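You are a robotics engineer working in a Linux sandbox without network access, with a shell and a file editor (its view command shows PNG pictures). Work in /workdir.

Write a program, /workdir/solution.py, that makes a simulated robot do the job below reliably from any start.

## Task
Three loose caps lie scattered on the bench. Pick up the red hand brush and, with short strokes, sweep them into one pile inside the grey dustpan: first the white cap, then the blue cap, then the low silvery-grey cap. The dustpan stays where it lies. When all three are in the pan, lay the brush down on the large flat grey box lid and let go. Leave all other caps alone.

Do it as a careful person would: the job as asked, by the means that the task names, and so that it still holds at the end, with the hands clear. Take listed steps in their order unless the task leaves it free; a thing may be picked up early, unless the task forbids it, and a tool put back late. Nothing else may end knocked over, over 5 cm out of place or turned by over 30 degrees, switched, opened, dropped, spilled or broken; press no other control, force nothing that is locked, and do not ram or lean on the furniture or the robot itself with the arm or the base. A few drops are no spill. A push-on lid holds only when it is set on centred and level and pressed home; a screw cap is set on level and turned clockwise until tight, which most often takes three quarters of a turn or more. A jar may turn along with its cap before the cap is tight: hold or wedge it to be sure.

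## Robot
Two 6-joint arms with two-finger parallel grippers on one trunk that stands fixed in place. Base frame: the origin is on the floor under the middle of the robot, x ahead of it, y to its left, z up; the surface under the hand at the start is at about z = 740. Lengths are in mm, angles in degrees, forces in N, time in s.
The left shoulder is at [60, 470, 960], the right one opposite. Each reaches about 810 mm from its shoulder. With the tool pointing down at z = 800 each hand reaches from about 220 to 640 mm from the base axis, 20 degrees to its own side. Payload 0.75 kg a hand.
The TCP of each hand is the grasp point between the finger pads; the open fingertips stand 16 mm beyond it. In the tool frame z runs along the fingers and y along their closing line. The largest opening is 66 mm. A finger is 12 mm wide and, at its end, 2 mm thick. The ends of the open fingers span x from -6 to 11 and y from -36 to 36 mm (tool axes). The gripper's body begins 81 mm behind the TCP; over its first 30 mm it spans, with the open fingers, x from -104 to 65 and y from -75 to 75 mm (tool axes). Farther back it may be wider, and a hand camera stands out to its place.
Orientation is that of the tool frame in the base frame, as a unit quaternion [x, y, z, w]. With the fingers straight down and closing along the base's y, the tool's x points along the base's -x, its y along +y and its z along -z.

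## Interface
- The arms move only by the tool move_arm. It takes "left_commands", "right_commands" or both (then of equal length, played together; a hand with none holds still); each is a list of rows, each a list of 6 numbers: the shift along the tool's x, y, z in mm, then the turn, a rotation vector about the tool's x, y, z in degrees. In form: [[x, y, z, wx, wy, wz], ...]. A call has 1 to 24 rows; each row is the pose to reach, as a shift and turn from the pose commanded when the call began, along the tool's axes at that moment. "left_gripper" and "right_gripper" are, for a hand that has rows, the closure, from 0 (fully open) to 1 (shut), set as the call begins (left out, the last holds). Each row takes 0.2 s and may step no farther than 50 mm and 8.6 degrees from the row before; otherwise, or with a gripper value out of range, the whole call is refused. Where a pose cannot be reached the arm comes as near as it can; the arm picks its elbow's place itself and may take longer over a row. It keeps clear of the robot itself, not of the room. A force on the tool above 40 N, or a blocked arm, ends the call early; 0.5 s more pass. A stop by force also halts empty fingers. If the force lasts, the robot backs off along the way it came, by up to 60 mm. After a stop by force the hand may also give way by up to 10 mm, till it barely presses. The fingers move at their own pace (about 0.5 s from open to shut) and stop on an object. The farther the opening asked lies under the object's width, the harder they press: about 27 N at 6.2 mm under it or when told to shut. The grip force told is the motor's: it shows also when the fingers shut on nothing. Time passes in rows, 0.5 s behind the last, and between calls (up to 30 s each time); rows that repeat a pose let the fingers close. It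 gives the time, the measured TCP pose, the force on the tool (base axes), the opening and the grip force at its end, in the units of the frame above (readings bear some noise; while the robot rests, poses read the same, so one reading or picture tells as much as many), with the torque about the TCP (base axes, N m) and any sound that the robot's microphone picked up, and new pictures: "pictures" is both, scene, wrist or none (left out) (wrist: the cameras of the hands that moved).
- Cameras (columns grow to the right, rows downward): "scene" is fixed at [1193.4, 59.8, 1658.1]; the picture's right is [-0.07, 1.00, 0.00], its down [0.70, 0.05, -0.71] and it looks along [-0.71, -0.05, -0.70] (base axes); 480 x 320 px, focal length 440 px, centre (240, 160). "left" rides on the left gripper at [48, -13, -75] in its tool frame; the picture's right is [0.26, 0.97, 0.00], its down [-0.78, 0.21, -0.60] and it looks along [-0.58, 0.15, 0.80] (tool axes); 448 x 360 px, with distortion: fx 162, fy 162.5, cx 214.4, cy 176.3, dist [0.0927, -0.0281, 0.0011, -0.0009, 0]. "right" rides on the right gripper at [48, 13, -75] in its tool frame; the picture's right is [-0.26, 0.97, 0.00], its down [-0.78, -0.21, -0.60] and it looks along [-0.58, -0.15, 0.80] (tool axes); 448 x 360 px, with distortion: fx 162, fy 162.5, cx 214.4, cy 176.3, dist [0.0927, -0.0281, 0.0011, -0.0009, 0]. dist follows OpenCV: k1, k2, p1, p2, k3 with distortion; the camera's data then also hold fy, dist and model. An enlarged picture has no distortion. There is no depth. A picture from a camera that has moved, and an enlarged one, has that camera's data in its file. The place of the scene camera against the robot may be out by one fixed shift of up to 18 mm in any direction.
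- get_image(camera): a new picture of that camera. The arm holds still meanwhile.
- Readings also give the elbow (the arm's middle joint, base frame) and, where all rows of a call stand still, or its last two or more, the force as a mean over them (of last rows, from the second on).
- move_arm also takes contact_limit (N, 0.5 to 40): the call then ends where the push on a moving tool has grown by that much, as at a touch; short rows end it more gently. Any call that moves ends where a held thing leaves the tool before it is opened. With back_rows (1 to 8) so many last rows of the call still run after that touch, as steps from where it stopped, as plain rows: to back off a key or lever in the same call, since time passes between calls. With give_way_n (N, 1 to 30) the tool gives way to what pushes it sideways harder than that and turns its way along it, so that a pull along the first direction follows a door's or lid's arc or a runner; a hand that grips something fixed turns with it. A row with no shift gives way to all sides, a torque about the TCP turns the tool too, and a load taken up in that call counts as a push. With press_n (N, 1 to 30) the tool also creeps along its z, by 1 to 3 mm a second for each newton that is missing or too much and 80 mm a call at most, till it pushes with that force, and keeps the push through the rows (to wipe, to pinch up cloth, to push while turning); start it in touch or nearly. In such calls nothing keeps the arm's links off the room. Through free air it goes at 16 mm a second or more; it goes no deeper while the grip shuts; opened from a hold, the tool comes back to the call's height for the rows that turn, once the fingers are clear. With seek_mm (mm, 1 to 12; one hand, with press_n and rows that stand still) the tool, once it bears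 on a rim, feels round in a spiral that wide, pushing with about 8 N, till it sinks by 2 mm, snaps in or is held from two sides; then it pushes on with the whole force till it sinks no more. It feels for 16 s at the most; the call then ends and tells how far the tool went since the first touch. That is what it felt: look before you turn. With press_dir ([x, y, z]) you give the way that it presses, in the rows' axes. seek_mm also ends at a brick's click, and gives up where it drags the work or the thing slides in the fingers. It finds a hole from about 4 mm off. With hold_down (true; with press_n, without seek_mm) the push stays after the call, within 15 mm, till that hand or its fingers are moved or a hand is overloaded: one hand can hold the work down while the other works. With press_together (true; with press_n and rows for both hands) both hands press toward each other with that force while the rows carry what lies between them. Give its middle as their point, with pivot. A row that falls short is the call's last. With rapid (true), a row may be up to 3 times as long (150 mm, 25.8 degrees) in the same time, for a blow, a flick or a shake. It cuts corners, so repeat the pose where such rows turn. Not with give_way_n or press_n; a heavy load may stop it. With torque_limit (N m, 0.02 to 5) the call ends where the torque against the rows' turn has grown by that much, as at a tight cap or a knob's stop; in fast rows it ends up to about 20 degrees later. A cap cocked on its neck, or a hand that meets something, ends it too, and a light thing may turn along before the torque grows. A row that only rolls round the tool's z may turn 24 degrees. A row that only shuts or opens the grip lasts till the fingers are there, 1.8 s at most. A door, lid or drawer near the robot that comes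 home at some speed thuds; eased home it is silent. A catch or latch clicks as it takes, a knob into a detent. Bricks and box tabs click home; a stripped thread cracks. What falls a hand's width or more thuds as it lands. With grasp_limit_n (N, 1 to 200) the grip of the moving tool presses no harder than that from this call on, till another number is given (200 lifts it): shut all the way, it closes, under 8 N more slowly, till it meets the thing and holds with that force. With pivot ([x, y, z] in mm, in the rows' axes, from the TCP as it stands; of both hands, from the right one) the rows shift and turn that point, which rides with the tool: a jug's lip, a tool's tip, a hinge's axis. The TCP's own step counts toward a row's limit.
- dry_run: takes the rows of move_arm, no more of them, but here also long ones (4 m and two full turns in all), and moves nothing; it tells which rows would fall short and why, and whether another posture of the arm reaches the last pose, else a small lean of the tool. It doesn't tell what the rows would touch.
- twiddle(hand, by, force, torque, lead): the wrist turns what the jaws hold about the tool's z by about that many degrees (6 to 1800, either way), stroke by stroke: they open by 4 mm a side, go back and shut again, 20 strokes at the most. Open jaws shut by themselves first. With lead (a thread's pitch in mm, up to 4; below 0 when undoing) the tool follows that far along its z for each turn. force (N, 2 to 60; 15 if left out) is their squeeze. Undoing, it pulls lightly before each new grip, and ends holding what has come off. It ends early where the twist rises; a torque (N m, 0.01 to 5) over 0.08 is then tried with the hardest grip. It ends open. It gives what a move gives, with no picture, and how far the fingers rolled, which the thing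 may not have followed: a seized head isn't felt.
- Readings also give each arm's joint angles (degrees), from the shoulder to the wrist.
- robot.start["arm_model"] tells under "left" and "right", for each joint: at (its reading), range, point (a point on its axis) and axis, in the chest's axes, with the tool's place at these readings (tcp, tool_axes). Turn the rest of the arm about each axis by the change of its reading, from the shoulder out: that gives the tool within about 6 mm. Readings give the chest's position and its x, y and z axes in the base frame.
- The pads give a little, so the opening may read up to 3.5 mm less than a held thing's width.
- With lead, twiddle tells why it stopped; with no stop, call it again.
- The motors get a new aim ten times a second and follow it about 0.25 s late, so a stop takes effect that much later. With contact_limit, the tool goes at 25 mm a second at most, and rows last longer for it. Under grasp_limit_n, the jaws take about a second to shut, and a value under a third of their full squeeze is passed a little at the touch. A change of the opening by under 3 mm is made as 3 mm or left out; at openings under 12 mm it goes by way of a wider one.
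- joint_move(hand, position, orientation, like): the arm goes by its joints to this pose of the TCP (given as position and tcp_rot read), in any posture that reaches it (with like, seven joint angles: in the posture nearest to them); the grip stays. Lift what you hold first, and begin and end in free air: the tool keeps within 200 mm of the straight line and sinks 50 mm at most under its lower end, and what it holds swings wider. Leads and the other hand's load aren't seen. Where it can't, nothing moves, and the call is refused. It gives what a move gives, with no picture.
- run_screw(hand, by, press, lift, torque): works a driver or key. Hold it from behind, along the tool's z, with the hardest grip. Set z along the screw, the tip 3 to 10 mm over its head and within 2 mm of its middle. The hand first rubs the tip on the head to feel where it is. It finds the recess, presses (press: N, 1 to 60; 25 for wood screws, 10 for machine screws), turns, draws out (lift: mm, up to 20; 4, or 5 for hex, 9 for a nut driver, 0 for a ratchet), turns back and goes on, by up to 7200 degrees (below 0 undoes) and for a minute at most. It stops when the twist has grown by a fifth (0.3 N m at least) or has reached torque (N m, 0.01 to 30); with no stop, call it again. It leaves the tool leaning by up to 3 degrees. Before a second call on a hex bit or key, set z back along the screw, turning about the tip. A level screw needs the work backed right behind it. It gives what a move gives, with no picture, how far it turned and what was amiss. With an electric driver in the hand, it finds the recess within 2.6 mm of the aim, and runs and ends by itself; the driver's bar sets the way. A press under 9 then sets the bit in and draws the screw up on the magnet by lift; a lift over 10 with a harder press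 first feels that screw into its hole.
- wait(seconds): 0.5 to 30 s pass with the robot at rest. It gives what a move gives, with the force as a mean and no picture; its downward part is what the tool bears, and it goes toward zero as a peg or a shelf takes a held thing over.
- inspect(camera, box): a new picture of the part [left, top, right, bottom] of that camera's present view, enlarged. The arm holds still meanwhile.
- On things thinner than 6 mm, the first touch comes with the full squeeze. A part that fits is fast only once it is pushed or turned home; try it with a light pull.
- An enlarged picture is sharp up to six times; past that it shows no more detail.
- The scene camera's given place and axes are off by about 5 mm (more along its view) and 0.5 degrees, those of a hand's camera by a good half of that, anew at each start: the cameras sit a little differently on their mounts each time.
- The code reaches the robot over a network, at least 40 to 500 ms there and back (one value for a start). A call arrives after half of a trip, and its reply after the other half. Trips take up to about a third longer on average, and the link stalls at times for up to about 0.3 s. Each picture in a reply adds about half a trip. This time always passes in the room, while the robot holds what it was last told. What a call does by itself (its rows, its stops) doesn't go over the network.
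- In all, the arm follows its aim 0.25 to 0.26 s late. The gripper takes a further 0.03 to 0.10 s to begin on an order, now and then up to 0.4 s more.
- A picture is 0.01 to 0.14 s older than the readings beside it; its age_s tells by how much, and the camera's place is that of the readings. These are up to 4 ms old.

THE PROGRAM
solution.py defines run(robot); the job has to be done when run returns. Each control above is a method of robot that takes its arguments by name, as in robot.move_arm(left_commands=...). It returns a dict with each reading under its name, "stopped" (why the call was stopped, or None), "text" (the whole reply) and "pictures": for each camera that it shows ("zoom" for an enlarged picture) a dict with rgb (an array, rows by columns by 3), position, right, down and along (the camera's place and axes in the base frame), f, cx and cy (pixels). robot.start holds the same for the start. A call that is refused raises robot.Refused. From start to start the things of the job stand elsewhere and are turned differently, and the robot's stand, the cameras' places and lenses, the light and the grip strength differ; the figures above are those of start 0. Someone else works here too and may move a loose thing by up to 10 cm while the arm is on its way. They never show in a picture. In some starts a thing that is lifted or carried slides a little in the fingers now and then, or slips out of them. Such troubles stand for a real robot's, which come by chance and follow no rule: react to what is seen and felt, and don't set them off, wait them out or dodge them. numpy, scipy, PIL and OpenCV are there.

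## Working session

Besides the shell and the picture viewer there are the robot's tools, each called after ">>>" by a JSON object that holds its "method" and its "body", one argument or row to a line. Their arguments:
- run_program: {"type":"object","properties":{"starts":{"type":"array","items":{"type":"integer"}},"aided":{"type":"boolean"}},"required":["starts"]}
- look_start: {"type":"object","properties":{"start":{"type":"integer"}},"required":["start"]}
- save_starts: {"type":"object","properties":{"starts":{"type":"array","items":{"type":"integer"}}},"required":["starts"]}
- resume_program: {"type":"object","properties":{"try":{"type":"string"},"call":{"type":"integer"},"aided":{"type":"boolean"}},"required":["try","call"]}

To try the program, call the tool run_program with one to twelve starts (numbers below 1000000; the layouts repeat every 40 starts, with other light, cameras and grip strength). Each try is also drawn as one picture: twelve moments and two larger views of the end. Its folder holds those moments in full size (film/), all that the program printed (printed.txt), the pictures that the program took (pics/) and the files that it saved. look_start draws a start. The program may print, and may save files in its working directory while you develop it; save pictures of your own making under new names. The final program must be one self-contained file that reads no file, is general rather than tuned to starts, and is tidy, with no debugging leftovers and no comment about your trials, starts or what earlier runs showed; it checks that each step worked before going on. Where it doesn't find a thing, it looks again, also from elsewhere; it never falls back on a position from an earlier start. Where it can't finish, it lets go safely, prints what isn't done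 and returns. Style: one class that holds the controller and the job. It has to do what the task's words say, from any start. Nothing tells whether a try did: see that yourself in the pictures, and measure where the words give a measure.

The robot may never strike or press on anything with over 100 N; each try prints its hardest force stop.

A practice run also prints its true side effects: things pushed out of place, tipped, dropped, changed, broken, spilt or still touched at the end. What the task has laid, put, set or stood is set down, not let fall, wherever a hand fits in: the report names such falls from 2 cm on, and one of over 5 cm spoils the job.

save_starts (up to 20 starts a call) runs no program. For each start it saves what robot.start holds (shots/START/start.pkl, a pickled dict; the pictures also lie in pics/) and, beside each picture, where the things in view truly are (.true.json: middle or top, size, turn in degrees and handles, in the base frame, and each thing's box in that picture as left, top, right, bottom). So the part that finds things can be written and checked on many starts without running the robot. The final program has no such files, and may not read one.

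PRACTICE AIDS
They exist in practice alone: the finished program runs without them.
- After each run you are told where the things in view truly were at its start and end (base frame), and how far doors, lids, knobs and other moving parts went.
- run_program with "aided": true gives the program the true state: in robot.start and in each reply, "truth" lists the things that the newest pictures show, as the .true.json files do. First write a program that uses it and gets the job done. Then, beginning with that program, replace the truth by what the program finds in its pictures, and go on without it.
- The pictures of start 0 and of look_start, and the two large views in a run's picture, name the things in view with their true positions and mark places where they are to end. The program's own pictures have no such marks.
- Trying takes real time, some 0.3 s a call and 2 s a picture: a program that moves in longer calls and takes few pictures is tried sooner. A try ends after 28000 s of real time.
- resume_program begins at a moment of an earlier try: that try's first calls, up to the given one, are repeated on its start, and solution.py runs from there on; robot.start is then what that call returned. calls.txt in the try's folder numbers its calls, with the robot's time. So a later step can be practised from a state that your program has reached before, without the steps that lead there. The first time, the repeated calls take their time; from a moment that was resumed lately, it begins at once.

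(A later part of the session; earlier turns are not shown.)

```bash
cd /workdir; cat build.sh; wc -l src/*.py; cat src/a_head.py src/b_move.py
```

```text
#!/bin/bash
cd /workdir/src; cat a_head.py b_move.py c_see.py d_look.py e_plan.py f_job.py > ../dev/main.py
if [ -n "$1" ]; then cat ../dev/main.py "../dev/$1.py" > ../solution.py; else cp ../dev/main.py ../solution.py; fi
python3 -m py_compile ../solution.py; wc -l ../dev/main.py
  458 src/a_head.py
  153 src/b_move.py
  251 src/c_see.py
  232 src/d_look.py
  224 src/e_plan.py
  359 src/f_job.py
 1677 total
"""Sweep three caps into a dustpan with a hand brush, then lay the brush on the box lid.

The hand cameras keep a map of the bench in a Kalman filter, which also learns by how much the
joints differ from their readings. The left hand sweeps: after every stroke it looks at the cap
and plans the rest of the way anew. The right hand fetches the brush and lays it on the lid.

Lengths are in mm, angles in radians, poses are 4 x 4 matrices in the base frame. The brush's
frame has its origin on the bristle tips under its middle and x toward its head. The pan's frame
has its origin in the middle of the lip's edge and x into the pan.
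"""
from itertools import permutations, product
from types import SimpleNamespace as Record

import cv2
import numpy as np
from scipy.spatial.transform import Rotation

DEG = np.pi / 180
ALL_ROUND = np.arange(0, 360, 4) * DEG

# The arms.
SIDE = {"left": 1.0, "right": -1.0}
UPPER_ARM, UPPER_BEND, FOREARM, HAND = np.hypot(59.55, 300), np.arctan2(59.55, 300), 300.0, 199.7
REACH, EASY_REACH, LEAST_RADIUS = 596.0, 520.0, 215.0  # of the wrist, from the shoulder
JOINT_LOW = np.array([-170, -100, 8, -100, 12, -162]) * DEG
JOINT_HIGH = np.array([170, 66, 170, 100, 122, 162]) * DEG
JOINT_STOPS = np.array([[-174, -103, 3, -174, -104, -174], [174, 69, 177, 174, 125, 174]]) * DEG
FRICTION = np.array([0.17, 0.58, 0.5, 0.2, 0.22, 0.24]) * DEG  # dead band of each joint
FRICTION_BY_LOAD = np.array([0, 0.075, 0, 0.05, 0.1, 0]) * DEG  # its growth for each N m
SAG = np.array([0, 0.165, 0.09, 0.6, 0.4, 0]) * DEG  # give that the readings show, for each N m
FLEX = np.array([0, -0.03, 0.05, 0.1, 0.7, 0]) * DEG  # give that they don't show
STALL_LOAD, MOST_LOAD = 12.35, 11.9  # N m: under which a shoulder can't rise, and the most it is given
PLATFORM_X, PLATFORM_TOP = 175.0, 833.0  # front and top of the robot's own platform

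# The things.
BENCH, BENCH_DEPTH = 740.0, 715.0
CAPS = {"white": 26.0, "blue": 26.0, "grey": 17.0}  # heights, in the order of sweeping
CAP_RADIUS = 29.0
PAN_DEPTH, PAN_HALF, PAN_LIP, PAN_LENGTH = 219.0, 122.5, 46.0, 343.0
LID_HALF, LID_HEIGHT = np.array([159.0, 119.0]), 18.0
HANDLE_HEIGHT, HANDLE_RADIUS, TUFT_TIP = 63.0, 11.0, 136.0
BRUSH_WEIGHT, BRUSH_MIDDLE = 2.8, (30, 0, 50)  # N, and where it acts
# The ways in which the brush can rest (on its bristles, either side, its back): height, pitch, roll.
RESTS = [(0, 0, 0), (18, 0, 90 * DEG), (18, 0, -90 * DEG), (69, 3.4 * DEG, np.pi)]

# The work.
TRANSIT = 848.0  # the lowest point of a travelling hand or brush stays above this
GRIP_ALONG, GRIP_HEIGHT, GRIP_TILT = -42.0, 61.0, 40 * DEG  # the handle's end then rests under the camera
WIDTH = {"left": 21.5, "right": 35.0}  # of the brush where each hand takes it
EASY_SWEEP = 730.0  # from the shoulder; the right hand pushes a cap toward the left till it is this near
HOVER = 2.0  # of the bristles over the bench
SOFT_GRIP = 10.0  # N: in such a grip the brush swings by its weight
HEAD_ARM = 142 - GRIP_ALONG  # from the fingers to the end of the head
MOST_SLIDE = 10.0  # once the brush has slid this far in the fingers, it is set down and taken anew
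DIPPED = 128.0  # the place along the brush of a cap that its tip dips into
RUN_UP, LONGEST = 20.0, 120.0  # of a stroke
LIP_GAP, FLICK_FROM, FLICK_TO = 15.0, -50.0, 16.0  # measured from where the cap meets the lip
OVER_LIP = -22.0  # a cap whose middle is deeper than this has mounted the lip
# Ways to hold the brush to a cap: quarter turns from its heading to the stroke, place along it, pitch, roll.
# In the last ones its tip dips into the cap and drags it, for places with no room beside the cap.
HOLDS = np.array([(side, along, pitch * DEG, roll * DEG) for side in (1, -1) for roll in (0, 14, -14, 28, -28)
                  for along, pitch in ((25, 3), (60, 3), (92, 3), (116, 3), (116, 14), (120, 25))]
                 + [(side / 3, DIPPED, pitch * DEG, 0) for side in range(-5, 7) for pitch in (18, 28)])
DRAGS = HOLDS[:, 1] == DIPPED
CELL, LEVELS = 2.5, np.array([0, 18, 26, 34, 42, 50, 58, 66])  # of the map of free room
CORNER, CELLS = np.array([-200.0, -1000.0]), (600, 840)

# The filter's state: six numbers for each entry.
SLOT = {name: slice(6 * i, 6 * i + 6) for i, name in enumerate(
    ["left", "right", "left camera", "right camera", "wobble", "bench", "pan", "lid", "brush", *CAPS])}
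JOINT_SPREAD = np.array([1.0, 0.45, 0.45, 2.3, 1.4, 2.0]) * DEG
MOUNT_SPREAD = np.array([2.2, 2.2, 3.5, 0.25 * DEG, 0.25 * DEG, 0.25 * DEG])
WOBBLE_SPREAD = np.array([0.15, 0.08, 0.08, 0.25, 0.2, 0.1]) * DEG


def rot_x(a):
    c, s = np.cos(a), np.sin(a)
    return np.array([[1, 0, 0], [0, c, -s], [0, s, c]])


def rot_y(a):
    c, s = np.cos(a), np.sin(a)
    return np.array([[c, 0, s], [0, 1, 0], [-s, 0, c]])


def rot_z(a):
    c, s = np.cos(a), np.sin(a)
    return np.array([[c, -s, 0], [s, c, 0], [0, 0, 1]])


def frame(position, axes=np.eye(3)):
    pose = np.eye(4)
    pose[:3, :3], pose[:3, 3] = axes, position
    return pose


def place(state):
    """The pose for x, y, z, yaw, pitch, roll."""
    return frame(state[:3], rot_z(state[3]) @ rot_y(state[4]) @ rot_x(state[5]))


def tool(position, heading, tilt, roll=0.0):
    """A tool pose with the fingers pointing down, and forward along the heading by tilt."""
    return frame(position, rot_z(heading) @ rot_x(roll) @ rot_y(np.pi - tilt))


def shifted(pose, by):
    return frame(pose[:3, 3] + by, pose[:3, :3])


def raised(pose, by):
    return shifted(pose, [0, 0, by])


def tipped(pose, angle):
    return pose @ frame([0, 0, 0], rot_y(angle))


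def apply(pose, points):
    return np.asarray(points, float) @ pose[:3, :3].T + pose[:3, 3]


def local(pose, points):
    return (np.asarray(points, float) - pose[:3, 3]) @ pose[:3, :3]


def way(angle):
    return np.array([np.cos(angle), np.sin(angle), 0.0])


def wrap(angle):
    return (angle + np.pi) % (2 * np.pi) - np.pi


def norm(vectors):
    return np.linalg.norm(vectors, axis=-1)


def turn_between(a, b):
    return Rotation.from_matrix(a[:3, :3].T @ b[:3, :3]).as_rotvec()


def grid(low, high, step, z):
    x, y = np.meshgrid(np.arange(low[0], high[0], step), np.arange(low[1], high[1], step), indexing="ij")
    return np.stack([x, y, np.full_like(x, z)], -1).astype(float)


def shoulder(hand):
    return np.array([60, 470 * SIDE[hand], 960])


def from_shoulder(hand, points):
    return norm((points - shoulder(hand))[..., :2])


def wrist(hand, pose):
    """The place of the wrist as seen from the shoulder."""
    return pose[:3, 3] - HAND * pose[:3, 2] - shoulder(hand)


def links(hand, q):
    """The axes of turret, forearm, wrist and tool, and the places of elbow and wrist."""
    mirror = -SIDE[hand]
    turret = rot_z(mirror * q[0])
    fore = turret @ rot_y(q[1] + q[2])
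    rolled = fore @ rot_z(mirror * q[3])
    elbow = turret @ rot_y(q[1] + UPPER_BEND)[:, 2] * UPPER_ARM
    return turret, fore, rolled, rolled @ rot_y(q[4]) @ rot_z(mirror * q[5]), elbow, elbow + FOREARM * fore[:, 2]


def forward(hand, q):
    *_, axes, _, centre = links(hand, q)
    return frame(shoulder(hand) + centre + HAND * axes[:, 2], axes)


def inverse(hand, pose):
    """The joint angles for a pose; beyond reach, those of the stretched arm."""
    mirror, w = -SIDE[hand], wrist(hand, pose)
    azimuth = np.arctan2(w[1], w[0])
    cosine = np.clip((w @ w - UPPER_ARM ** 2 - FOREARM ** 2) / (2 * UPPER_ARM * FOREARM), -1, 1)
    bend = np.arccos(cosine)
    lean = np.arctan2(norm(w[:2]), w[2]) - np.arctan2(FOREARM * np.sin(bend), UPPER_ARM + FOREARM * cosine)
    rest = (rot_z(azimuth) @ rot_y(lean + bend)).T @ pose[:3, :3]
    return np.array([mirror * azimuth, lean - UPPER_BEND, bend + UPPER_BEND,
                     mirror * np.arctan2(rest[1, 2], rest[0, 2]), np.arccos(np.clip(rest[2, 2], -1, 1)),
                     mirror * np.arctan2(rest[2, 1], -rest[2, 0])])


def gravity(hand, q):
    """The torque of the arm's weight about each joint, in N m."""
    turret, fore, rolled, axes, elbow, centre = links(hand, q)
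    masses = np.array([0.8, 0.8, 0.9])
    places = np.array([0.6 * elbow, elbow + 150 * fore[:, 2], centre + axes @ [-15, 0, 85]])
    joints = [(turret[:, 2], 0, 0), (turret[:, 1], 0, 0), (turret[:, 1], elbow, 1),
              (-SIDE[hand] * fore[:, 2], elbow, 2), (rolled[:, 1], centre, 2), (-SIDE[hand] * axes[:, 2], centre, 2)]
    levers = [(axis, masses[first:] @ (places[first:] - pivot)) for axis, pivot, first in joints]
    return 9.81e-3 * np.array([axis[1] * lever[0] - axis[0] * lever[1] for axis, lever in levers])


def shoulder_load(hand, pose, grip, x=0.0, y=0.0):
    """The torque, in N m, with which the shoulder bears arm and brush when the pose is shifted by x and y."""
    wx, wy, wz = wrist(hand, pose).tolist()
    radius = np.maximum(np.hypot(x + wx, y + wy), 1)
    elbow = UPPER_ARM * np.cos(np.arccos(np.minimum(np.hypot(radius, wz) / 605.8, 1)) + np.arctan2(wz, radius))
    weight, moment = 12.75, 8.83 * pose[:3, :3] @ [-15, 0, 85]
    if grip is not None:
        weight, moment = weight + BRUSH_WEIGHT, moment + BRUSH_WEIGHT * pose[:3, :3] @ (local(grip, BRUSH_MIDDLE) + [0, 0, HAND])
    return (8.63 * elbow + weight * radius + (float(moment[0]) * (x + wx) + float(moment[1]) * (y + wy)) / radius) / 1000


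def platform_gap(point):
    """How far a point 55 mm behind the fingers is from where the robot's platform stops the hand."""
    return point[0] - PLATFORM_X - np.sqrt(np.maximum(0, 68 ** 2 - np.maximum(0, point[2] - PLATFORM_TOP) ** 2))


def reachable(hand, pose, grip=None):
    """Whether the hand can go to a pose and back, with the brush if a grip is given."""
    w, q, corners = wrist(hand, pose), inverse(hand, pose), apply(pose, [(-104, 60, -81), (-104, -60, -81)])
    return bool(norm(w) <= REACH and norm(w[:2]) >= LEAST_RADIUS and (q > JOINT_LOW).all() and (q < JOINT_HIGH).all()
                and platform_gap(pose[:3, 3] - 55 * pose[:3, 2]) > 0 and shoulder_load(hand, pose, grip) < MOST_LOAD
                and ((corners[:, 0] > PLATFORM_X + 20) | (corners[:, 2] > PLATFORM_TOP + 12)).all())


def with_wrist(hand, pose, reach, z):
    """The pose, shifted so that the wrist is this far from the shoulder and this high above it."""
    w = wrist(hand, pose)
    return shifted(pose, [*(w[:2] * (np.sqrt(max(reach ** 2 - z ** 2, 1e4)) / norm(w[:2]) - 1)), z - w[2]])


def lifted(hand, pose, by):
    """The pose, raised; by a stretched arm on an arc about the shoulder, the elbow opening a little."""
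    w = wrist(hand, pose)
    reach = min(norm(w + [0, 0, by]), 570) if norm(w) < EASY_REACH else min(norm(w) + by / 30, REACH + 5)
    return with_wrist(hand, pose, reach, w[2] + by)


def draw_in(hand, start, goal):
    """Poses by which a stretched arm first raises its shoulder and only then bends its elbow.

    If it did both at once, the joints' friction would read as a force great enough to stop it.
    """
    last, path = inverse(hand, goal), [start]
    while inverse(hand, path[-1])[1] > last[1] - 0.5 * DEG and len(path) < 13:
        path.append(lifted(hand, start, 32 * len(path)))
    corner = inverse(hand, path[-1])
    count = int(np.ceil(norm(path[-1][:3, 3] - goal[:3, 3]) / 38))
    return path[1:] + [forward(hand, q) for q in np.linspace(corner, last, count + 1)[1:]]


def straight(start, end, mm, degrees, least=1):
    """Poses along the straight line, without its start, in steps of at most mm and degrees."""
    shift, turn = end[:3, 3] - start[:3, 3], turn_between(start, end)
    count = int(np.ceil(max(1, least, norm(shift) / mm, norm(turn) / DEG / degrees)))
    return [frame(start[:3, 3] + t * shift, start[:3, :3] @ Rotation.from_rotvec(t * turn).as_matrix())
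            for t in np.arange(1, count + 1) / count]


def swing(hand, start, end):
    """Poses along an arc round the shoulder, on which the hand never turns through its stop."""
    def split(pose):
        w = wrist(hand, pose)
        azimuth, heading = np.arctan2(w[1], w[0]), np.arctan2(-pose[0, 1], pose[1, 1])
        return np.array([norm(w[:2]), azimuth, w[2], wrap(heading - azimuth)]), rot_z(-heading) @ pose[:3, :3]

    def at(t):
        radius, azimuth, z, heading = a + t * (b - a)
        axes = rot_z(azimuth + heading) @ lean_a @ Rotation.from_rotvec(t * turn).as_matrix()
        return frame(shoulder(hand) + radius * way(azimuth) + [0, 0, z] + HAND * axes[:, 2], axes)

    (a, lean_a), (b, lean_b) = split(start), split(end)
    turn = turn_between(lean_a, lean_b)
    coarse = [at(t) for t in np.linspace(0, 1, 7)]
    pace = max(max(norm(q[:3, 3] - p[:3, 3]) / 42, norm(turn_between(p, q)) / DEG / 7.3)
               for p, q in zip(coarse, coarse[1:]))
    count = max(1, int(np.ceil(6 * pace)))
    return [at(t) for t in np.arange(1, count + 1) / count]


# The tool's pose in the brush's frame as each hand sweeps: the left holds the handle, the right the head.
GRIP = {"left": tool([GRIP_ALONG, 0, GRIP_HEIGHT], 0, GRIP_TILT), "right": tool([20, 0, 52], 0, 28 * DEG)}
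# Grips on the head by which the right hand can carry the brush, the plainest first.
HEAD_GRIPS = [tool([along, 0, 52], turn * DEG, tilt * DEG, roll * DEG) for tilt, along, roll, turn in
              sorted(product((0, 15, -15, 30, -30), (30, 48, 12), (0, 10, -10), (0, 180)),
                     key=lambda o: abs(o[0] - 5) / 15 + abs(o[1] - 30) / 12 + abs(o[2]) / 4 + o[3] / 900)]


def pinch(along, z, facing, tilt, roll=0.0):
    """The tool's pose when its fingertips hold the handle here; facing -1 puts the camera on the head's side."""
    axes = rot_x(roll) @ tool([0, 0, 0], np.pi * (facing < 0), facing * tilt)[:3, :3]
    return frame([along, 0, z] - 7 * axes[:, 2], axes)


def rolling(along, side, facing, tilt):
    """Tool poses, over the footprint of a brush on this side, that roll it onto its back.

    The hand takes the square handle over its corners, so that it leans first one way, then the other.
    """
    return [shifted(pinch(along, 22, facing, tilt, side * (a - 135 * DEG)), [0, side * 17 * np.cos(a), 0])
            for a in np.linspace(94, 176, 15) * DEG]


def eased(hand, grip):
    """The grip as the fingers shut or open: the left hand tips forward, to keep its camera off the handle."""
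    return tipped(grip, 7 * DEG * (hand == "left"))


def body_points(grip, opening):
    """Upright discs (x, y, lowest z, radius), in the brush's frame, that cover the brush and the hand."""
    brush = [(x, 0, z, r) for x in (-8, 20, 48, 75, 100, 124) for z, r in ((0, 16), (50, 19))]
    brush += [(x, 0, 52, 12) for x in (-45, -75, -105, -132)] + [(131, 0, 64, 15)]
< truncated lines 323-333 >
...n(pitch))
    tip = (TUFT_TIP - along) * way(heading) - behind * way(direction) + [0, 0, BENCH + z]
    return frame(tip, rot_z(heading) @ rot_x(side * roll) @ rot_y(pitch)) @ frame([-TUFT_TIP, 0, 0])


def cell_offsets(vectors):
    return np.rint(vectors[..., :2] / CELL).astype(int) @ [CELLS[1], 1]


def cells_at(points):
    return cell_offsets(np.clip(points[..., :2] - CORNER, 0, CELL * (np.array(CELLS) - 1)))


def level_at(z):
    """The index of the map of free room that holds for a point at this height, with a margin."""
    return np.maximum(np.searchsorted(LEVELS, z - BENCH - 5, "right") - 1, 0)


def crowding(room):
    """The price of passing something this close."""
    return np.where(room < 2, np.inf, 2.5 * (np.maximum(0, 26 - room) / 18) ** 2)


def free_mask(hand, holding, shape, middle):
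    """The part of a hand camera's picture that its own fingers and the brush don't hide."""
    if holding:
        corners = [(-240, -5), (5, -5), (-42, 95), (-42, 122), (-240, 130)]
    else:
        corners = [(-240, -5), (240, -5), (240, 212), (55, 143), (40, 160), (55, 260), (-85, 260), (-45, 140),
                   (-45, 113), (-240, 113)]
    polygon = np.array([(middle + SIDE[hand] * column, row) for column, row in corners], np.int32)
    mask = cv2.fillPoly(np.zeros(shape, np.uint8), [polygon], 1)
    mask[:2], mask[:, :2], mask[:, -2:] = 0, 0, 0
    return mask


def project(lens, camera, points):
    """The pixels of points; far outside the picture for those behind or beside the camera."""
    seen = local(camera, points)
    x, y = np.moveaxis(seen[..., :2] / np.maximum(seen[..., 2:], 1e-3), -1, 0)
    k1, k2, p1, p2, k3 = lens.dist
    r2 = np.minimum(x * x + y * y, 3.2)
    gain = 1 + r2 * (k1 + r2 * (k2 + r2 * k3))
    x, y = np.clip(x, -3, 3), np.clip(y, -3, 3)
    bent = [x * gain + 2 * p1 * x * y + p2 * (r2 + 2 * x * x), y * gain + p1 * (r2 + 2 * y * y) + 2 * p2 * x * y]
    return np.stack(bent, -1) * lens.focal + lens.centre


def sample(image, pixels):
    """The picture's values at an array of pixels, rows by columns by 2."""
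    return cv2.remap(image, pixels.astype(np.float32), None, cv2.INTER_LINEAR, borderMode=cv2.BORDER_REPLICATE)


def grazed(vertices, direction, eye):
    """The two vertices on the outline of a convex prism, each with its outward direction."""
    side = np.cross(direction, vertices.mean(0) - eye)
    side /= norm(side)
    bearing = ((vertices - eye) @ side) / ((vertices - eye) @ np.cross(side, direction))
    return (vertices[bearing.argmax()], side), (vertices[bearing.argmin()], -side)


def brush_edges(eye):
    angles = np.arange(0, 360, 20) * DEG
    round_ = HANDLE_RADIUS * np.column_stack([0 * angles, np.cos(angles), np.sin(angles)]) + [0, 0, HANDLE_HEIGHT]
    block = np.array(list(product([0], [-17.5, 17.5], [52, 64])))
    axis, edges, bare = np.array([1.0, 0, 0]), [], eye[2] > 52 - 0.8 * abs(eye[1])
    for section, first, last, count in ((round_, -125, -40, 10), (block, -15, 100, 12)):
        edges += [(p + first * axis, p + last * axis, out, count) for p, out in grazed(section, axis, eye)
                  if eye[2] > 20 or section is round_ or (p[1] * eye[1] > 1500 and out[2] > 0)]
    butt = np.array([(-142, 0, HANDLE_HEIGHT), *(round_ - 132 * axis)])
    for end, sign in ((butt, -1), (block * [1, 0.7, 1] + 141 * axis, 1))[:1 + bare]:
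        across = np.cross(axis, end.mean(0) - eye)
        across /= norm(across)
        p, out = max(grazed(end, across, eye), key=lambda found: sign * found[1][0])
        p = p - across * ((p - end.mean(0)) @ across)
        edges.append((p - 3 * across, p + 3 * across, out, 5))
    return edges


def pan_edges(eye):
    edges = [((0, -116, 0.5), (0, 116, 0.5), (1, 0, 0), 24), ((PAN_LIP, -108, 5), (PAN_LIP, 108, 5), (-1, 0, 0), 22)]
    if eye[0] < 170:
        edges.append(((216, -100, 3), (216, 100, 3), (1, 0, 0), 10))
    if eye[0] > 270:
        edges.append(((219, -112, 0), (219, 112, 0), (-1, 0, 0), 10))
    for side in (1, -1):
        edges.append(((4, 121 * side, 2), (30, 121 * side, 4), (0, -side, 0), 6))
        if eye[1] * side < 60:
            edges.append(((70, 120 * side, 3), (190, 120 * side, 3), (0, side, 0), 6))
        if eye[1] * side > 180:
            edges.append(((70, 122 * side, 0), (210, 122 * side, 0), (0, -side, 0), 6))
    return edges


def lid_edges(_eye):
    edges = []
    for axis, side in product((0, 1), (1, -1)):
        out, along = side * np.eye(3)[axis], np.eye(3)[1 - axis] * (LID_HALF[1 - axis] - 20)
        middle = out * (LID_HALF[axis] - 1) + [0, 0, LID_HEIGHT - 1]
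        edges.append((middle - along, middle + along, out, 14))
    return edges


def bench_edges(_eye):
    return [((15, 0, 0), (650, 0, 0), (0, 1, 0), 36), ((0, -15, 0), (0, -1000, 0), (-1, 0, 0), 44)]


# For an eye at a place in the thing's frame: its edges as start, end, way to the darker (for the
# brush: less red) side and number of samples. The bench's origin is its near left corner.
EDGES = {"brush": brush_edges, "pan": pan_edges, "lid": lid_edges, "bench": bench_edges}


def edge_samples(name, eye):
    """Points on a thing's edges, with the edge's direction and the way to its darker side at each."""
    edges = EDGES[name](eye)
    counts = [edge[3] for edge in edges]
    along = np.array([np.subtract(end, start) for start, end, _, _ in edges], float)
    return (np.concatenate([np.linspace(start, end, count) for start, end, _, count in edges]),
            np.repeat(along / norm(along)[:, None], counts, 0), np.repeat([edge[2] for edge in edges], counts, 0))


def ring_response(image, free, step):
    """How well the edges of a plan view agree with a cap's circle round each place, up to 1."""
    image = cv2.GaussianBlur(image, (0, 0), 0.6)
    gx, gy = np.gradient(image, axis=0), np.gradient(image, axis=1)
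    xx, yy, xy = (gx * gx).mean(-1), (gy * gy).mean(-1), (gx * gy).mean(-1)
    weight = free / (xx + yy + 0.012 ** 2)
    offsets = grid((-36, -36), (37, 37), step, 0)
    ring = np.exp(-0.5 * ((norm(offsets) - CAP_RADIUS + 0.5) / 2) ** 2)
    ring, twice = ring / ring.sum(), 2 * np.arctan2(offsets[..., 1], offsets[..., 0])
    return sum(cv2.filter2D((part * weight).astype(np.float32), -1, ring * wave, borderType=cv2.BORDER_CONSTANT)
               for part, wave in ((xx - yy, np.cos(twice)), (2 * xy, np.sin(twice))))


def peaks(score, least, apart, most):
    """The indices of the best local maxima above least."""
    found = np.argwhere((score >= cv2.dilate(score, np.ones((2 * apart + 1,) * 2))) & (score > least))
    return sorted(map(tuple, found), key=lambda index: -score[index])[:most]


class Sweeper:
    """The controller and the job. InterruptedError ends a step that went wrong, RuntimeError the job."""

    def __init__(self, robot):
        self.robot, self.reply = robot, robot.start
        self.state = np.zeros(6 * len(SLOT))
        self.cov = np.zeros((len(self.state),) * 2)
        self.found, self.lens = set(), {}
        self.sent, self.bias = {}, {}  # the pose last commanded, and what each joint has fallen short of it
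        for hand in SIDE:
            self.reset(hand, 0, JOINT_SPREAD)
            self.reset(hand + " camera", 0, MOUNT_SPREAD)
            self.rebase(hand)
        self.reset("wobble", 0, WOBBLE_SPREAD)
        self.holder, self.grip = None, None  # the hand with the brush, and its pose in the brush's frame
        self.seats = []  # how each picture showed the brush in the left hand
        self.pan_age, self.route, self.stroke = 0, None, None
        self.doubts, self.stuck = np.zeros(len(HOLDS)), set()  # each hold's added price; hands that found no stroke
        self.swept, self.laid = [], False

    # ---------------------------------------------------------------- moving

    def reading(self, hand):
        return frame(self.reply[hand + "_position"], Rotation.from_quat(self.reply[hand + "_tcp_rot"]).as_matrix())

    def opening(self, hand):
        return self.reply[hand + "_gripper_width"]

    def pose(self, hand):
        """Where the tool truly is."""
        q = inverse(hand, self.reading(hand))
        return forward(hand, q + self.state[SLOT[hand]] + FLEX * gravity(hand, q))

    def rebase(self, hand):
        """At the start and after a stop, the command is the pose that holds the arm where it is."""
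        q = inverse(hand, self.reading(hand))
        self.sent[hand], self.bias[hand] = forward(hand, q - 0.75 * SAG * gravity(hand, q)), np.zeros(6)

    def anchor(self, hand):
        """After a row that fell short the command is unknown; a small move by the joints gives a known one."""
        pose = raised(forward(hand, np.clip(inverse(hand, self.reading(hand)), JOINT_LOW, JOINT_HIGH)), 15)
        try:
            self.reply = self.robot.joint_move(hand=hand, position=pose[:3, 3].tolist(),
                                               orientation=Rotation.from_matrix(pose[:3, :3]).as_quat().tolist(),
                                               like=self.reply[hand + "_joint angles"])
        except self.robot.Refused:
            return
        if self.reply["stopped"]:
            self.rebase(hand)
        else:
            self.sent[hand] = pose

    def play(self, paths, pictures=False, **options):
        """Command these poses, one to a row."""
        count = max(map(len, paths.values()))
        paths = {hand: path + path[-1:] * (count - len(path)) for hand, path in paths.items()}
        for first in range(0, count, 24):
            call = dict(options)
            for hand, path in paths.items():
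                start, part = self.sent[hand], path[first:first + 24]
                call[hand + "_commands"] = [[*local(start, pose[:3, 3]).tolist(),
                                             *(turn_between(start, pose) / DEG).tolist()] for pose in part]
            if pictures and first + 24 >= count:
                call["pictures"] = "wrist"
            self.reply = self.robot.move_arm(**call)
            stopped, short = self.reply["stopped"], "out of reach" in self.reply["text"]
            for hand, path in paths.items():
                self.sent[hand] = path[first:first + 24][-1]
                if stopped or short:
                    self.rebase(hand)
                if short:
                    self.anchor(hand)
            if self.holder and self.opening(self.holder) < 8:
                self.note_fall()
                raise InterruptedError("the brush left the hand")
            if stopped or short:
                raise InterruptedError(stopped or "a pose was out of reach")

    def move(self, paths, touching=False, **options):
        """Take the tools through these true poses, leading each joint by its sag and friction."""
        mm, degrees = (149, 25) if options.get("rapid") else (49, 8.5)
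        rows, ends = {}, {}
        for hand, path in paths.items():
            q, bias = inverse(hand, self.reading(hand)), self.bias[hand]
            load = gravity(hand, q)
            band = FRICTION + FRICTION_BY_LOAD * abs(load)
            pull = np.clip((inverse(hand, self.sent[hand]) + SAG * load + bias - q) / band, -1, 1)
            rows[hand] = [self.sent[hand]]
            for pose in path:
                aim = np.clip(inverse(hand, pose), JOINT_LOW - 2 * DEG, JOINT_HIGH + 2 * DEG)
                load = gravity(hand, aim)
                aim -= self.state[SLOT[hand]] + FLEX * load
                pull = np.clip(pull + (aim - q) / (0.08 * DEG), -1, 1)
                if len(rows[hand]) == 1:
                    tensed = forward(hand, q - SAG * gravity(hand, q) - bias + 0.9 * pull * band)
                    rows[hand] += straight(rows[hand][-1], tensed, mm, degrees)
                led = np.clip(aim - SAG * load - bias + pull * (FRICTION + FRICTION_BY_LOAD * abs(load)), *JOINT_STOPS)
                spare = STALL_LOAD - shoulder_load(hand, pose, self.grip if self.holder == hand else None)
                slowed = 1 if options.get("rapid") else (q[1] - aim[1]) / DEG / max(0.8, 2.6 * spare)
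                rows[hand] += straight(rows[hand][-1], forward(hand, led), mm, degrees, slowed)
                q = aim
            ends[hand] = q, abs(pull) > 0.99
        self.play({hand: poses[1:] for hand, poses in rows.items()}, **options)
        for hand, (aim, sliding) in ends.items():
            miss = inverse(hand, self.reading(hand)) - aim
            if not touching and abs(miss).max() < 2.5 * DEG:
                self.bias[hand] = np.clip(self.bias[hand] + 0.5 * sliding * np.clip(miss, -0.01, 0.01), -0.02, 0.02)

    def relax(self, hand):
        """Take the strain out of the arm, so that it stays where it is when the fingers let go."""
        q = inverse(hand, self.reading(hand))
        self.play({hand: straight(self.sent[hand], forward(hand, q - SAG * gravity(hand, q)), 12, 3)})

    def set_grip(self, hand, opening, force=200):
        self.play({hand: [self.sent[hand]] * 3}, grasp_limit_n=force, **{hand + "_gripper": float(1 - opening / 66)})

    def aloft(self, hand, pose):
        """The pose, raised so far that hand and brush pass over everything on the bench."""
        points = np.array([(0, 36, 16), (0, -36, 16), (65, 0, -70), (30, 75, -81), (30, -75, -81)], float)
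        if self.holder == hand:
            points = np.vstack([points, local(self.grip, body_points(self.grip, 0)[:, :3])])
        return lifted(hand, pose, max(0, TRANSIT - apply(pose, points)[:, 2].min()))

    def descent(self, hand, pose):
        """Poses from high over a pose down to it, the last steps short."""
        top = self.aloft(hand, pose)[2, 3] - pose[2, 3]
        return [lifted(hand, pose, z) for z in (130, 100, 70, 44, 24, 10) if z < top] + [pose]

    def flight(self, hand, target):
        """Poses that lead straight up, and then over to high above the target."""
        start, end = self.pose(hand), self.aloft(hand, target)
        top = self.aloft(hand, start)
        rise, near, far = top[2, 3] - start[2, 3], wrist(hand, end), wrist(hand, top)
        if norm(wrist(hand, start)) > EASY_REACH and norm(near) < norm(far) + 3:
            top = with_wrist(hand, top, max(norm(near) - 3, EASY_REACH), max(near[2], far[2]))
            lift = draw_in(hand, start, top)
        elif rise > 15:
            lift = [lifted(hand, start, by) for by in np.linspace(0, rise, int(rise / 36) + 2)[1:]] + [top]
        else:
            lift = []
        return lift + [self.aloft(hand, pose) for pose in swing(hand, top, end)]

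    def fly(self, hand, target, **options):
        """Fly to high above the target, once the other hand is out of the way."""
        self.rest("left" if hand == "right" else "right")
        self.move({hand: self.flight(hand, target)}, **options)

    def rest(self, hand):
        target = tool([330, 540 * SIDE[hand], 1100], 20 * DEG * SIDE[hand], 0)
        if norm(self.pose(hand)[:3, 3] - target[:3, 3]) > 60:
            self.move({hand: self.flight(hand, target)})
```

```bash
cd /workdir; cat src/e_plan.py
```

```text
    # ---------------------------------------------------------------- planning

    def terrain(self, without=()):
        """The heights of the things on the bench, cell by cell, and the room round them at each level."""
        height = np.zeros(CELLS, np.uint8)

        def paint(image, pose, x0, x1, y0, y1, value):
            corners = apply(pose, [(x0, y0, 0), (x1, y0, 0), (x1, y1, 0), (x0, y1, 0)])[:, :2]
            cv2.fillConvexPoly(image, np.rint((corners - CORNER)[:, ::-1] / CELL * 16).astype(np.int32), value, shift=4)

        pan, caps = self.pose_of("pan"), np.zeros(CELLS, np.uint8)
        paint(height, self.pose_of("lid"), -LID_HALF[0], LID_HALF[0], -LID_HALF[1], LID_HALF[1], int(LID_HEIGHT))
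        for depth, side in product(range(0, 170, 7), (1, -1)):
            paint(height, pan, depth, PAN_DEPTH, 119.5 * side, 121.5 * side, int(8 + 0.27 * depth))
        paint(height, pan, PAN_DEPTH - 3, PAN_DEPTH, -PAN_HALF, PAN_HALF, 51)
        paint(height, pan, PAN_DEPTH, PAN_LENGTH, -12, 12, 64)
        for name in CAPS.keys() - set(without):
            middle = np.rint((self.spot_of(name)[:2] - CORNER)[::-1] / CELL).astype(int).tolist()
            for image in [height] + [caps] * (name in self.swept):
                cv2.circle(image, middle, int(CAP_RADIUS / CELL), 26 if image is height else 1, -1)

        def room(blocked):
            return CELL * (np.minimum(cv2.distanceTransform(np.uint8(~blocked), cv2.DIST_L2, 5).ravel(), 400) - 0.5)

        floor = np.zeros(CELLS, np.uint8)
        paint(floor, pan, 0, PAN_DEPTH, -PAN_HALF, PAN_HALF, 1)
        return Record(height=height.ravel(), room=np.array([room(height > level) for level in LEVELS]),
                      outside=room((height > 0) | (floor > 0)), inside=room((height > 0) & (caps == 0)))

    def edge_room(self, points):
        """How far points lie within the bench's edges."""
        at = local(self.pose_of("bench"), points)
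        return np.minimum(np.minimum(at[..., 0], BENCH_DEPTH - at[..., 0]), -at[..., 1])

    def brush_room(self, land, spots, direction, height, hand="left"):
        """For each hold and each place of the cap: how much room the brush has; negative out of reach."""
        grip, cells = GRIP[hand], cells_at(spots)
        body = body_points(grip, WIDTH[hand])
        x, y = spots[:, :2].T.astype(np.float32)
        far = self.spot_of("bench")[0] + BENCH_DEPTH + 20
        rooms = []
        for hold in HOLDS:
            brush = brush_at_cap(direction, hold, height)
            points, pose = apply(brush, body[:, :3]), brush @ grip
            levels, high = level_at(points[:, 2]), points[:, 2] > BENCH + 25
            room = np.minimum(x + np.float32((points[:, 0] - body[:, 3])[high].min() - PLATFORM_X - 4),
                              np.float32(far - points[:, 0].max()) - x)
            for level, offset, radius in zip(levels.tolist(), cell_offsets(points).tolist(), body[:, 3].tolist()):
                if level < len(LEVELS) - 1:
                    np.minimum(room, land.room[level].take(cells + offset, mode="clip") - radius, out=room)
            (wx, wy, wz), (zx, zy, zz) = wrist(hand, pose).tolist(), pose[:3, 2].tolist()
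            radius = np.maximum(np.hypot(x + wx, y + wy), 1)
            ex, ey = (x + wx) / radius, (y + wy) / radius
            slant = np.minimum(np.hypot(radius, wz) / 604, 1)
            droop = np.arccos(slant) - np.arctan2(wz, radius)
            bend = -(ex * zx + ey * zy) * np.sin(droop) - zz * np.cos(droop)
            room = np.minimum(room, 2 * np.minimum(float(np.sqrt(REACH ** 2 - wz ** 2)) - radius,
                                                   x + float(platform_gap(pose[:3, 3] - 55 * pose[:3, 2]))))
            room = np.minimum(room, 100 * (MOST_LOAD - shoulder_load(hand, pose, grip, x, y)))
            hx, hy = brush[:2, 0].tolist()
            easy = (bend > 0.22) & (radius > LEAST_RADIUS + 5) & (ex * hx + ey * hy > -0.85)
            rooms.append(np.where(easy & (hand == "left" or hold[3] == 0), room, -1))
        return np.array(rooms)

    def cap_room(self, land, spots, turn):
        """How much room a cap has at these places when it moves at this angle to the way into the pan."""
        deep = local(self.pose_of("pan"), spots)[..., 0] > PAN_LIP + 20
        room = np.where(deep | (abs(turn) < 50 * DEG), land.inside[cells_at(spots)], land.outside[cells_at(spots)])
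        room = np.minimum(room - CAP_RADIUS, self.edge_room(spots) - 8)
        for name in self.swept:
            room = np.where(norm(spots - self.spot_of(name)) < 2 * CAP_RADIUS - 14, -1, room)
        return room

    @staticmethod
    def price(brush_room, cap_room, start, end, turn):
        """The price of strokes from start to end (in the pan's frame), for each hold."""
        side, along, pitch, roll = HOLDS.T[..., None]
        length = norm(end - start)
        mouth = (abs(end[:, 1]) < PAN_HALF) & (end[:, 0] < PAN_DEPTH) & (abs(turn) < 50 * DEG)
        mounts = mouth & (start[:, 0] < OVER_LIP) & (end[:, 0] > -38)
        mounting = np.where(end[:, 0] < -12, np.inf, 1 + (start[:, 0] < -55) + 6 * turn ** 2)
        awkward = 0.9 * roll ** 2 + 0.15 * (along < 50) + 0.35 * (along > 100) + 1.2 * (pitch - 3 * DEG)
        awkward += (along == DIPPED) * (4 + abs(side) * np.where(pitch < 20 * DEG, 3, 0.7))
        unfit = 14 * roll ** 2 + 1.5 * (along < 50) + 8 * (pitch - 3 * DEG) + 1e3 * (along == DIPPED)
        return (np.float32(awkward) + crowding(brush_room) + np.float32(unfit) * mounts
                + np.float32(1 + length / 200 + 0.4 * (length / 140) ** 2 + crowding(cap_room) + np.where(mounts, mounting, 0)))

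    def pile_price(self, spots):
        """The price of leaving the next cap at these places: low where it adds well to the pile."""
        depth, side, _ = np.moveaxis(local(self.pose_of("pan"), spots), -1, 0)
        inside = (depth > PAN_LIP + CAP_RADIUS) & (depth < PAN_DEPTH - CAP_RADIUS) & (abs(side) < PAN_HALF - CAP_RADIUS)
        if not self.swept:
            return np.where(inside, (depth - 145) ** 2 / 350 + side ** 2 / 700, np.inf)
        apart = np.array([np.maximum(0, norm(spots - self.spot_of(name)) - 2 * CAP_RADIUS) for name in self.swept])
        price = apart.min(0) ** 2 / 90 + apart.max(0) ** 2 / 300 + np.maximum(0, 90 - depth) ** 2 / 120
        if len(self.swept) == 1:
            price += np.maximum(0, 125 - depth) ** 2 / 900
        return np.where(inside, price, np.inf)

    def chart(self, name, land):
        """The price of the cheapest way to the pile from every place, on a 10 mm grid in the pan's frame."""
        pan = self.pose_of("pan")
        nodes = grid((-950, -950), (951, 951), 10, 0)
        world = apply(pan, nodes) * [1, 1, 0] + [0, 0, BENCH]
        used = (self.cap_room(land, world, 0) > 0) & (world[..., 1] > -300) & (norm(world - shoulder("left")) < 960)
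        rows, columns = np.nonzero(used)
        number = np.full(used.shape, len(rows))
        number[used] = np.arange(len(rows))
        nodes, spots, costs, targets = nodes[used], world[used], [], []
        steps = [(a, b) for a, b in product(range(-4, 5), repeat=2) if sorted((abs(a), abs(b))) in
                 ([0, 1], [1, 4], [1, 2], [1, 1])]
        for a, b in steps:
            turn, step = np.arctan2(b, a), 10 * np.array([a, b, 0])
            direction = self.state[SLOT["pan"]][3] + turn
            brush = np.pad(self.brush_room(land, spots, direction, CAPS[name]), ((0, 0), (0, 1)))
            cap = np.append(self.cap_room(land, spots, turn), 0)
            run = np.minimum(brush[:, :-1], self.brush_room(land, spots - RUN_UP * way(direction), direction, CAPS[name]))
            run[DRAGS], path = brush[DRAGS, :-1], np.inf
            for count in range(1, int((LONGEST + 5) / norm(step)) + 1):
                target = number[np.clip(rows + count * a, 0, 190), np.clip(columns + count * b, 0, 190)]
                run, path = np.minimum(run, brush[:, target]), np.minimum(path, cap[target])
                if count * norm(step) > 19:
                    costs.append(self.price(run, path, nodes, nodes + count * step, turn).min(0))
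                    targets.append(target)
        costs, targets = np.array(costs), np.array(targets)
        values = np.full(used.shape, 1e3, np.float32)
        values[used] = np.minimum(self.pile_price(spots), 1e3)
        for _ in range(60):
            risky = values + 0.1 * np.minimum(cv2.dilate(values, np.ones((3, 3))) - values, 20)
            better = np.minimum(values[used], (costs + np.append(risky[used], np.inf)[targets]).min(0))
            if (values[used] - better).max() < 1e-3:
                break
            values[used] = better
        return Record(name=name, values=risky, pan=pan, things=self.landmarks(name))

    def landmarks(self, name):
        others = [self.spot_of(other) for other in (*CAPS, "lid") if other != name]
        return np.vstack([others, apply(self.pose_of("pan"), [(0, 120, 0), (0, -120, 0), (PAN_LENGTH, 0, 0)])])

    def next_stroke(self, name):
        """The best next stroke for a cap, or None if none is of use."""
        hand, land, cap, pan = self.holder, self.terrain([name]), self.spot_of(name), self.pose_of("pan")
        if not self.route or self.route.name != name or norm(self.route.things - self.landmarks(name)).max() > 10:
            self.route = self.chart(name, land)
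        lengths = np.arange(0, LONGEST + 1, 5)
        start, options = np.repeat(local(pan, cap)[None], len(lengths), 0), []
        for turn in np.arange(-23, 25) * 7.5 * DEG:
            direction = self.state[SLOT["pan"]][3] + turn
            ends = cap + lengths[:, None] * way(direction)
            gap = (-CAP_RADIUS - start[0, 0]) / max(np.cos(turn), 0.1)
            inward = abs(turn) < 50 * DEG and start[0, 0] < OVER_LIP
            flicks = inward and gap < LIP_GAP + 10 and abs(start[0, 1]) < PAN_HALF
            run_ups = np.array([max(RUN_UP, -FLICK_FROM - gap) if flicks else RUN_UP, RUN_UP])
            spots = np.vstack([cap - run_ups[:, None] * way(direction), ends])
            room = self.brush_room(land, spots, direction, CAPS[name], hand)
            room[DRAGS, :2] = room[DRAGS, 2:3]
            run = np.minimum.accumulate(room[:, 1:], 1)[:, 1:]
            path = self.cap_room(land, ends, turn)
            path = np.minimum.accumulate(np.where((lengths < 20) & (path > path[0] - 0.5), np.maximum(path, 12), path))
            after = np.minimum(self.value_at(ends), self.pile_price(ends))
            if hand == "right":
                after = np.minimum(after, 200) + np.maximum(0, from_shoulder("left", ends) - EASY_SWEEP + 30) / 5
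            price = self.price(run, path, start, local(pan, ends), turn) + after + 1.5 * flicks * (room[:, :1] < 8)
            price += self.doubts[:, None]
            price[:, lengths < 15] = np.inf
            for h, k in zip(*np.unravel_index(np.argsort(price, None)[:4], price.shape)):
                options.append(Record(price=price[h, k], direction=direction, hold=HOLDS[h], length=lengths[k], gap=gap,
                                      run_up=0 if DRAGS[h] else run_ups[int(room[h, 0] < 8)], start=cap, drags=DRAGS[h],
                                      mounts=inward and gap < lengths[k] and self.in_pan(ends[k], OVER_LIP)))
        for stroke in sorted(options, key=lambda option: option.price):
            if stroke.price >= min(self.pile_price(cap) - 0.5, 500):
                break
            ends = [self.stroke_pose(name, stroke, at) for at in (-stroke.run_up, stroke.length)]
            if all(reachable(hand, tipped(pose, slack), self.grip) for pose in ends for slack in (0, 3 * DEG)):
                return stroke
        return None

    def learn(self, stroke, cap):
        """Make the place that a stroke began at as dear as it proved to be, and doubt a hold that missed the cap."""
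        nodes = apply(self.route.pan, grid((-950, -950), (951, 951), 10, 0))
        near = norm((nodes - stroke.start)[..., :2]) < 11
        if self.holder == "left":
            self.route.values[near] = np.maximum(self.route.values[near], stroke.price)
        missed = norm(cap - stroke.start) < min(0.4 * stroke.length, 12) and not stroke.mounts
        missed |= stroke.mounts and stroke.gap < LIP_GAP + 10 and not self.in_pan(cap, OVER_LIP)
        alike = (HOLDS[:, 2:] == stroke.hold[2:]).sum(1) + (HOLDS[:, 1] == stroke.hold[1])
        self.doubts = self.doubts + alike ** 2 / 6 if missed else self.doubts / 2

    def value_at(self, spots):
        """The chart's price at these places; a dead end next door counts as dear, not as endless."""
        at = local(self.route.pan, spots)[:, 1::-1] / 10 + 95
        corners = np.floor(at).astype(int)[:, None] + np.array(list(product((0, 1), repeat=2)))
        values = self.route.values[corners[..., 1].clip(0, 190), corners[..., 0].clip(0, 190)]
        weights = np.prod(1 - abs(at[:, None] - corners), -1)
        return (np.minimum(values, values.min(1, keepdims=True) + 25) * weights).sum(1)

    def in_pan(self, spot, least):
        depth, side, _ = local(self.pose_of("pan"), spot)
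        return bool(least < depth < PAN_DEPTH and abs(side) < PAN_HALF)

    def free_spot(self, grips, near, margin=20):
        """A pose in which the brush stands clear on the bench and can be held by each (hand, grip).

        Its bristles keep the margin from the bench's edges.
        """
        land, options = self.terrain(), []
        spots = grid((260, -260), (700, 560), 20, BENCH).reshape(-1, 3)
        body = np.vstack([body_points(grip, 66) for _, grip in grips])
        for heading in np.arange(0, 360, 15) * DEG:
            points = spots[:, None] + body[:, :3] @ rot_z(heading).T
            levels = level_at(points[0, :, 2])
            room = np.where(levels == 0, land.outside[cells_at(points)], land.room[levels, cells_at(points)])
            room = (np.minimum(room, points[..., 0] - PLATFORM_X) - body[:, 3]).min(1)
            edge = self.edge_room(points[:, levels == 0]).min(1)
            room = np.minimum(room, edge - margin)
            price = 2 * crowding(room - 10) + np.maximum(0, 70 - room) / 30 + np.maximum(0, 100 - edge) / 25
            price += norm(spots - near[:3, 3]) / 250 + abs(wrap(heading - np.arctan2(near[1, 0], near[0, 0]))) / 2
            options += [(p, frame(spot, rot_z(heading))) for p, spot in zip(price, spots) if np.isfinite(p)]
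        for _, pose in sorted(options, key=lambda option: option[0]):
            if all(reachable(hand, shifted(pose @ held, 12 * way(a * DEG)), grip) for hand, grip in grips
                   for held in (grip, eased(hand, grip)) for a in range(0, 360, 90)):
                return pose
        return None
```

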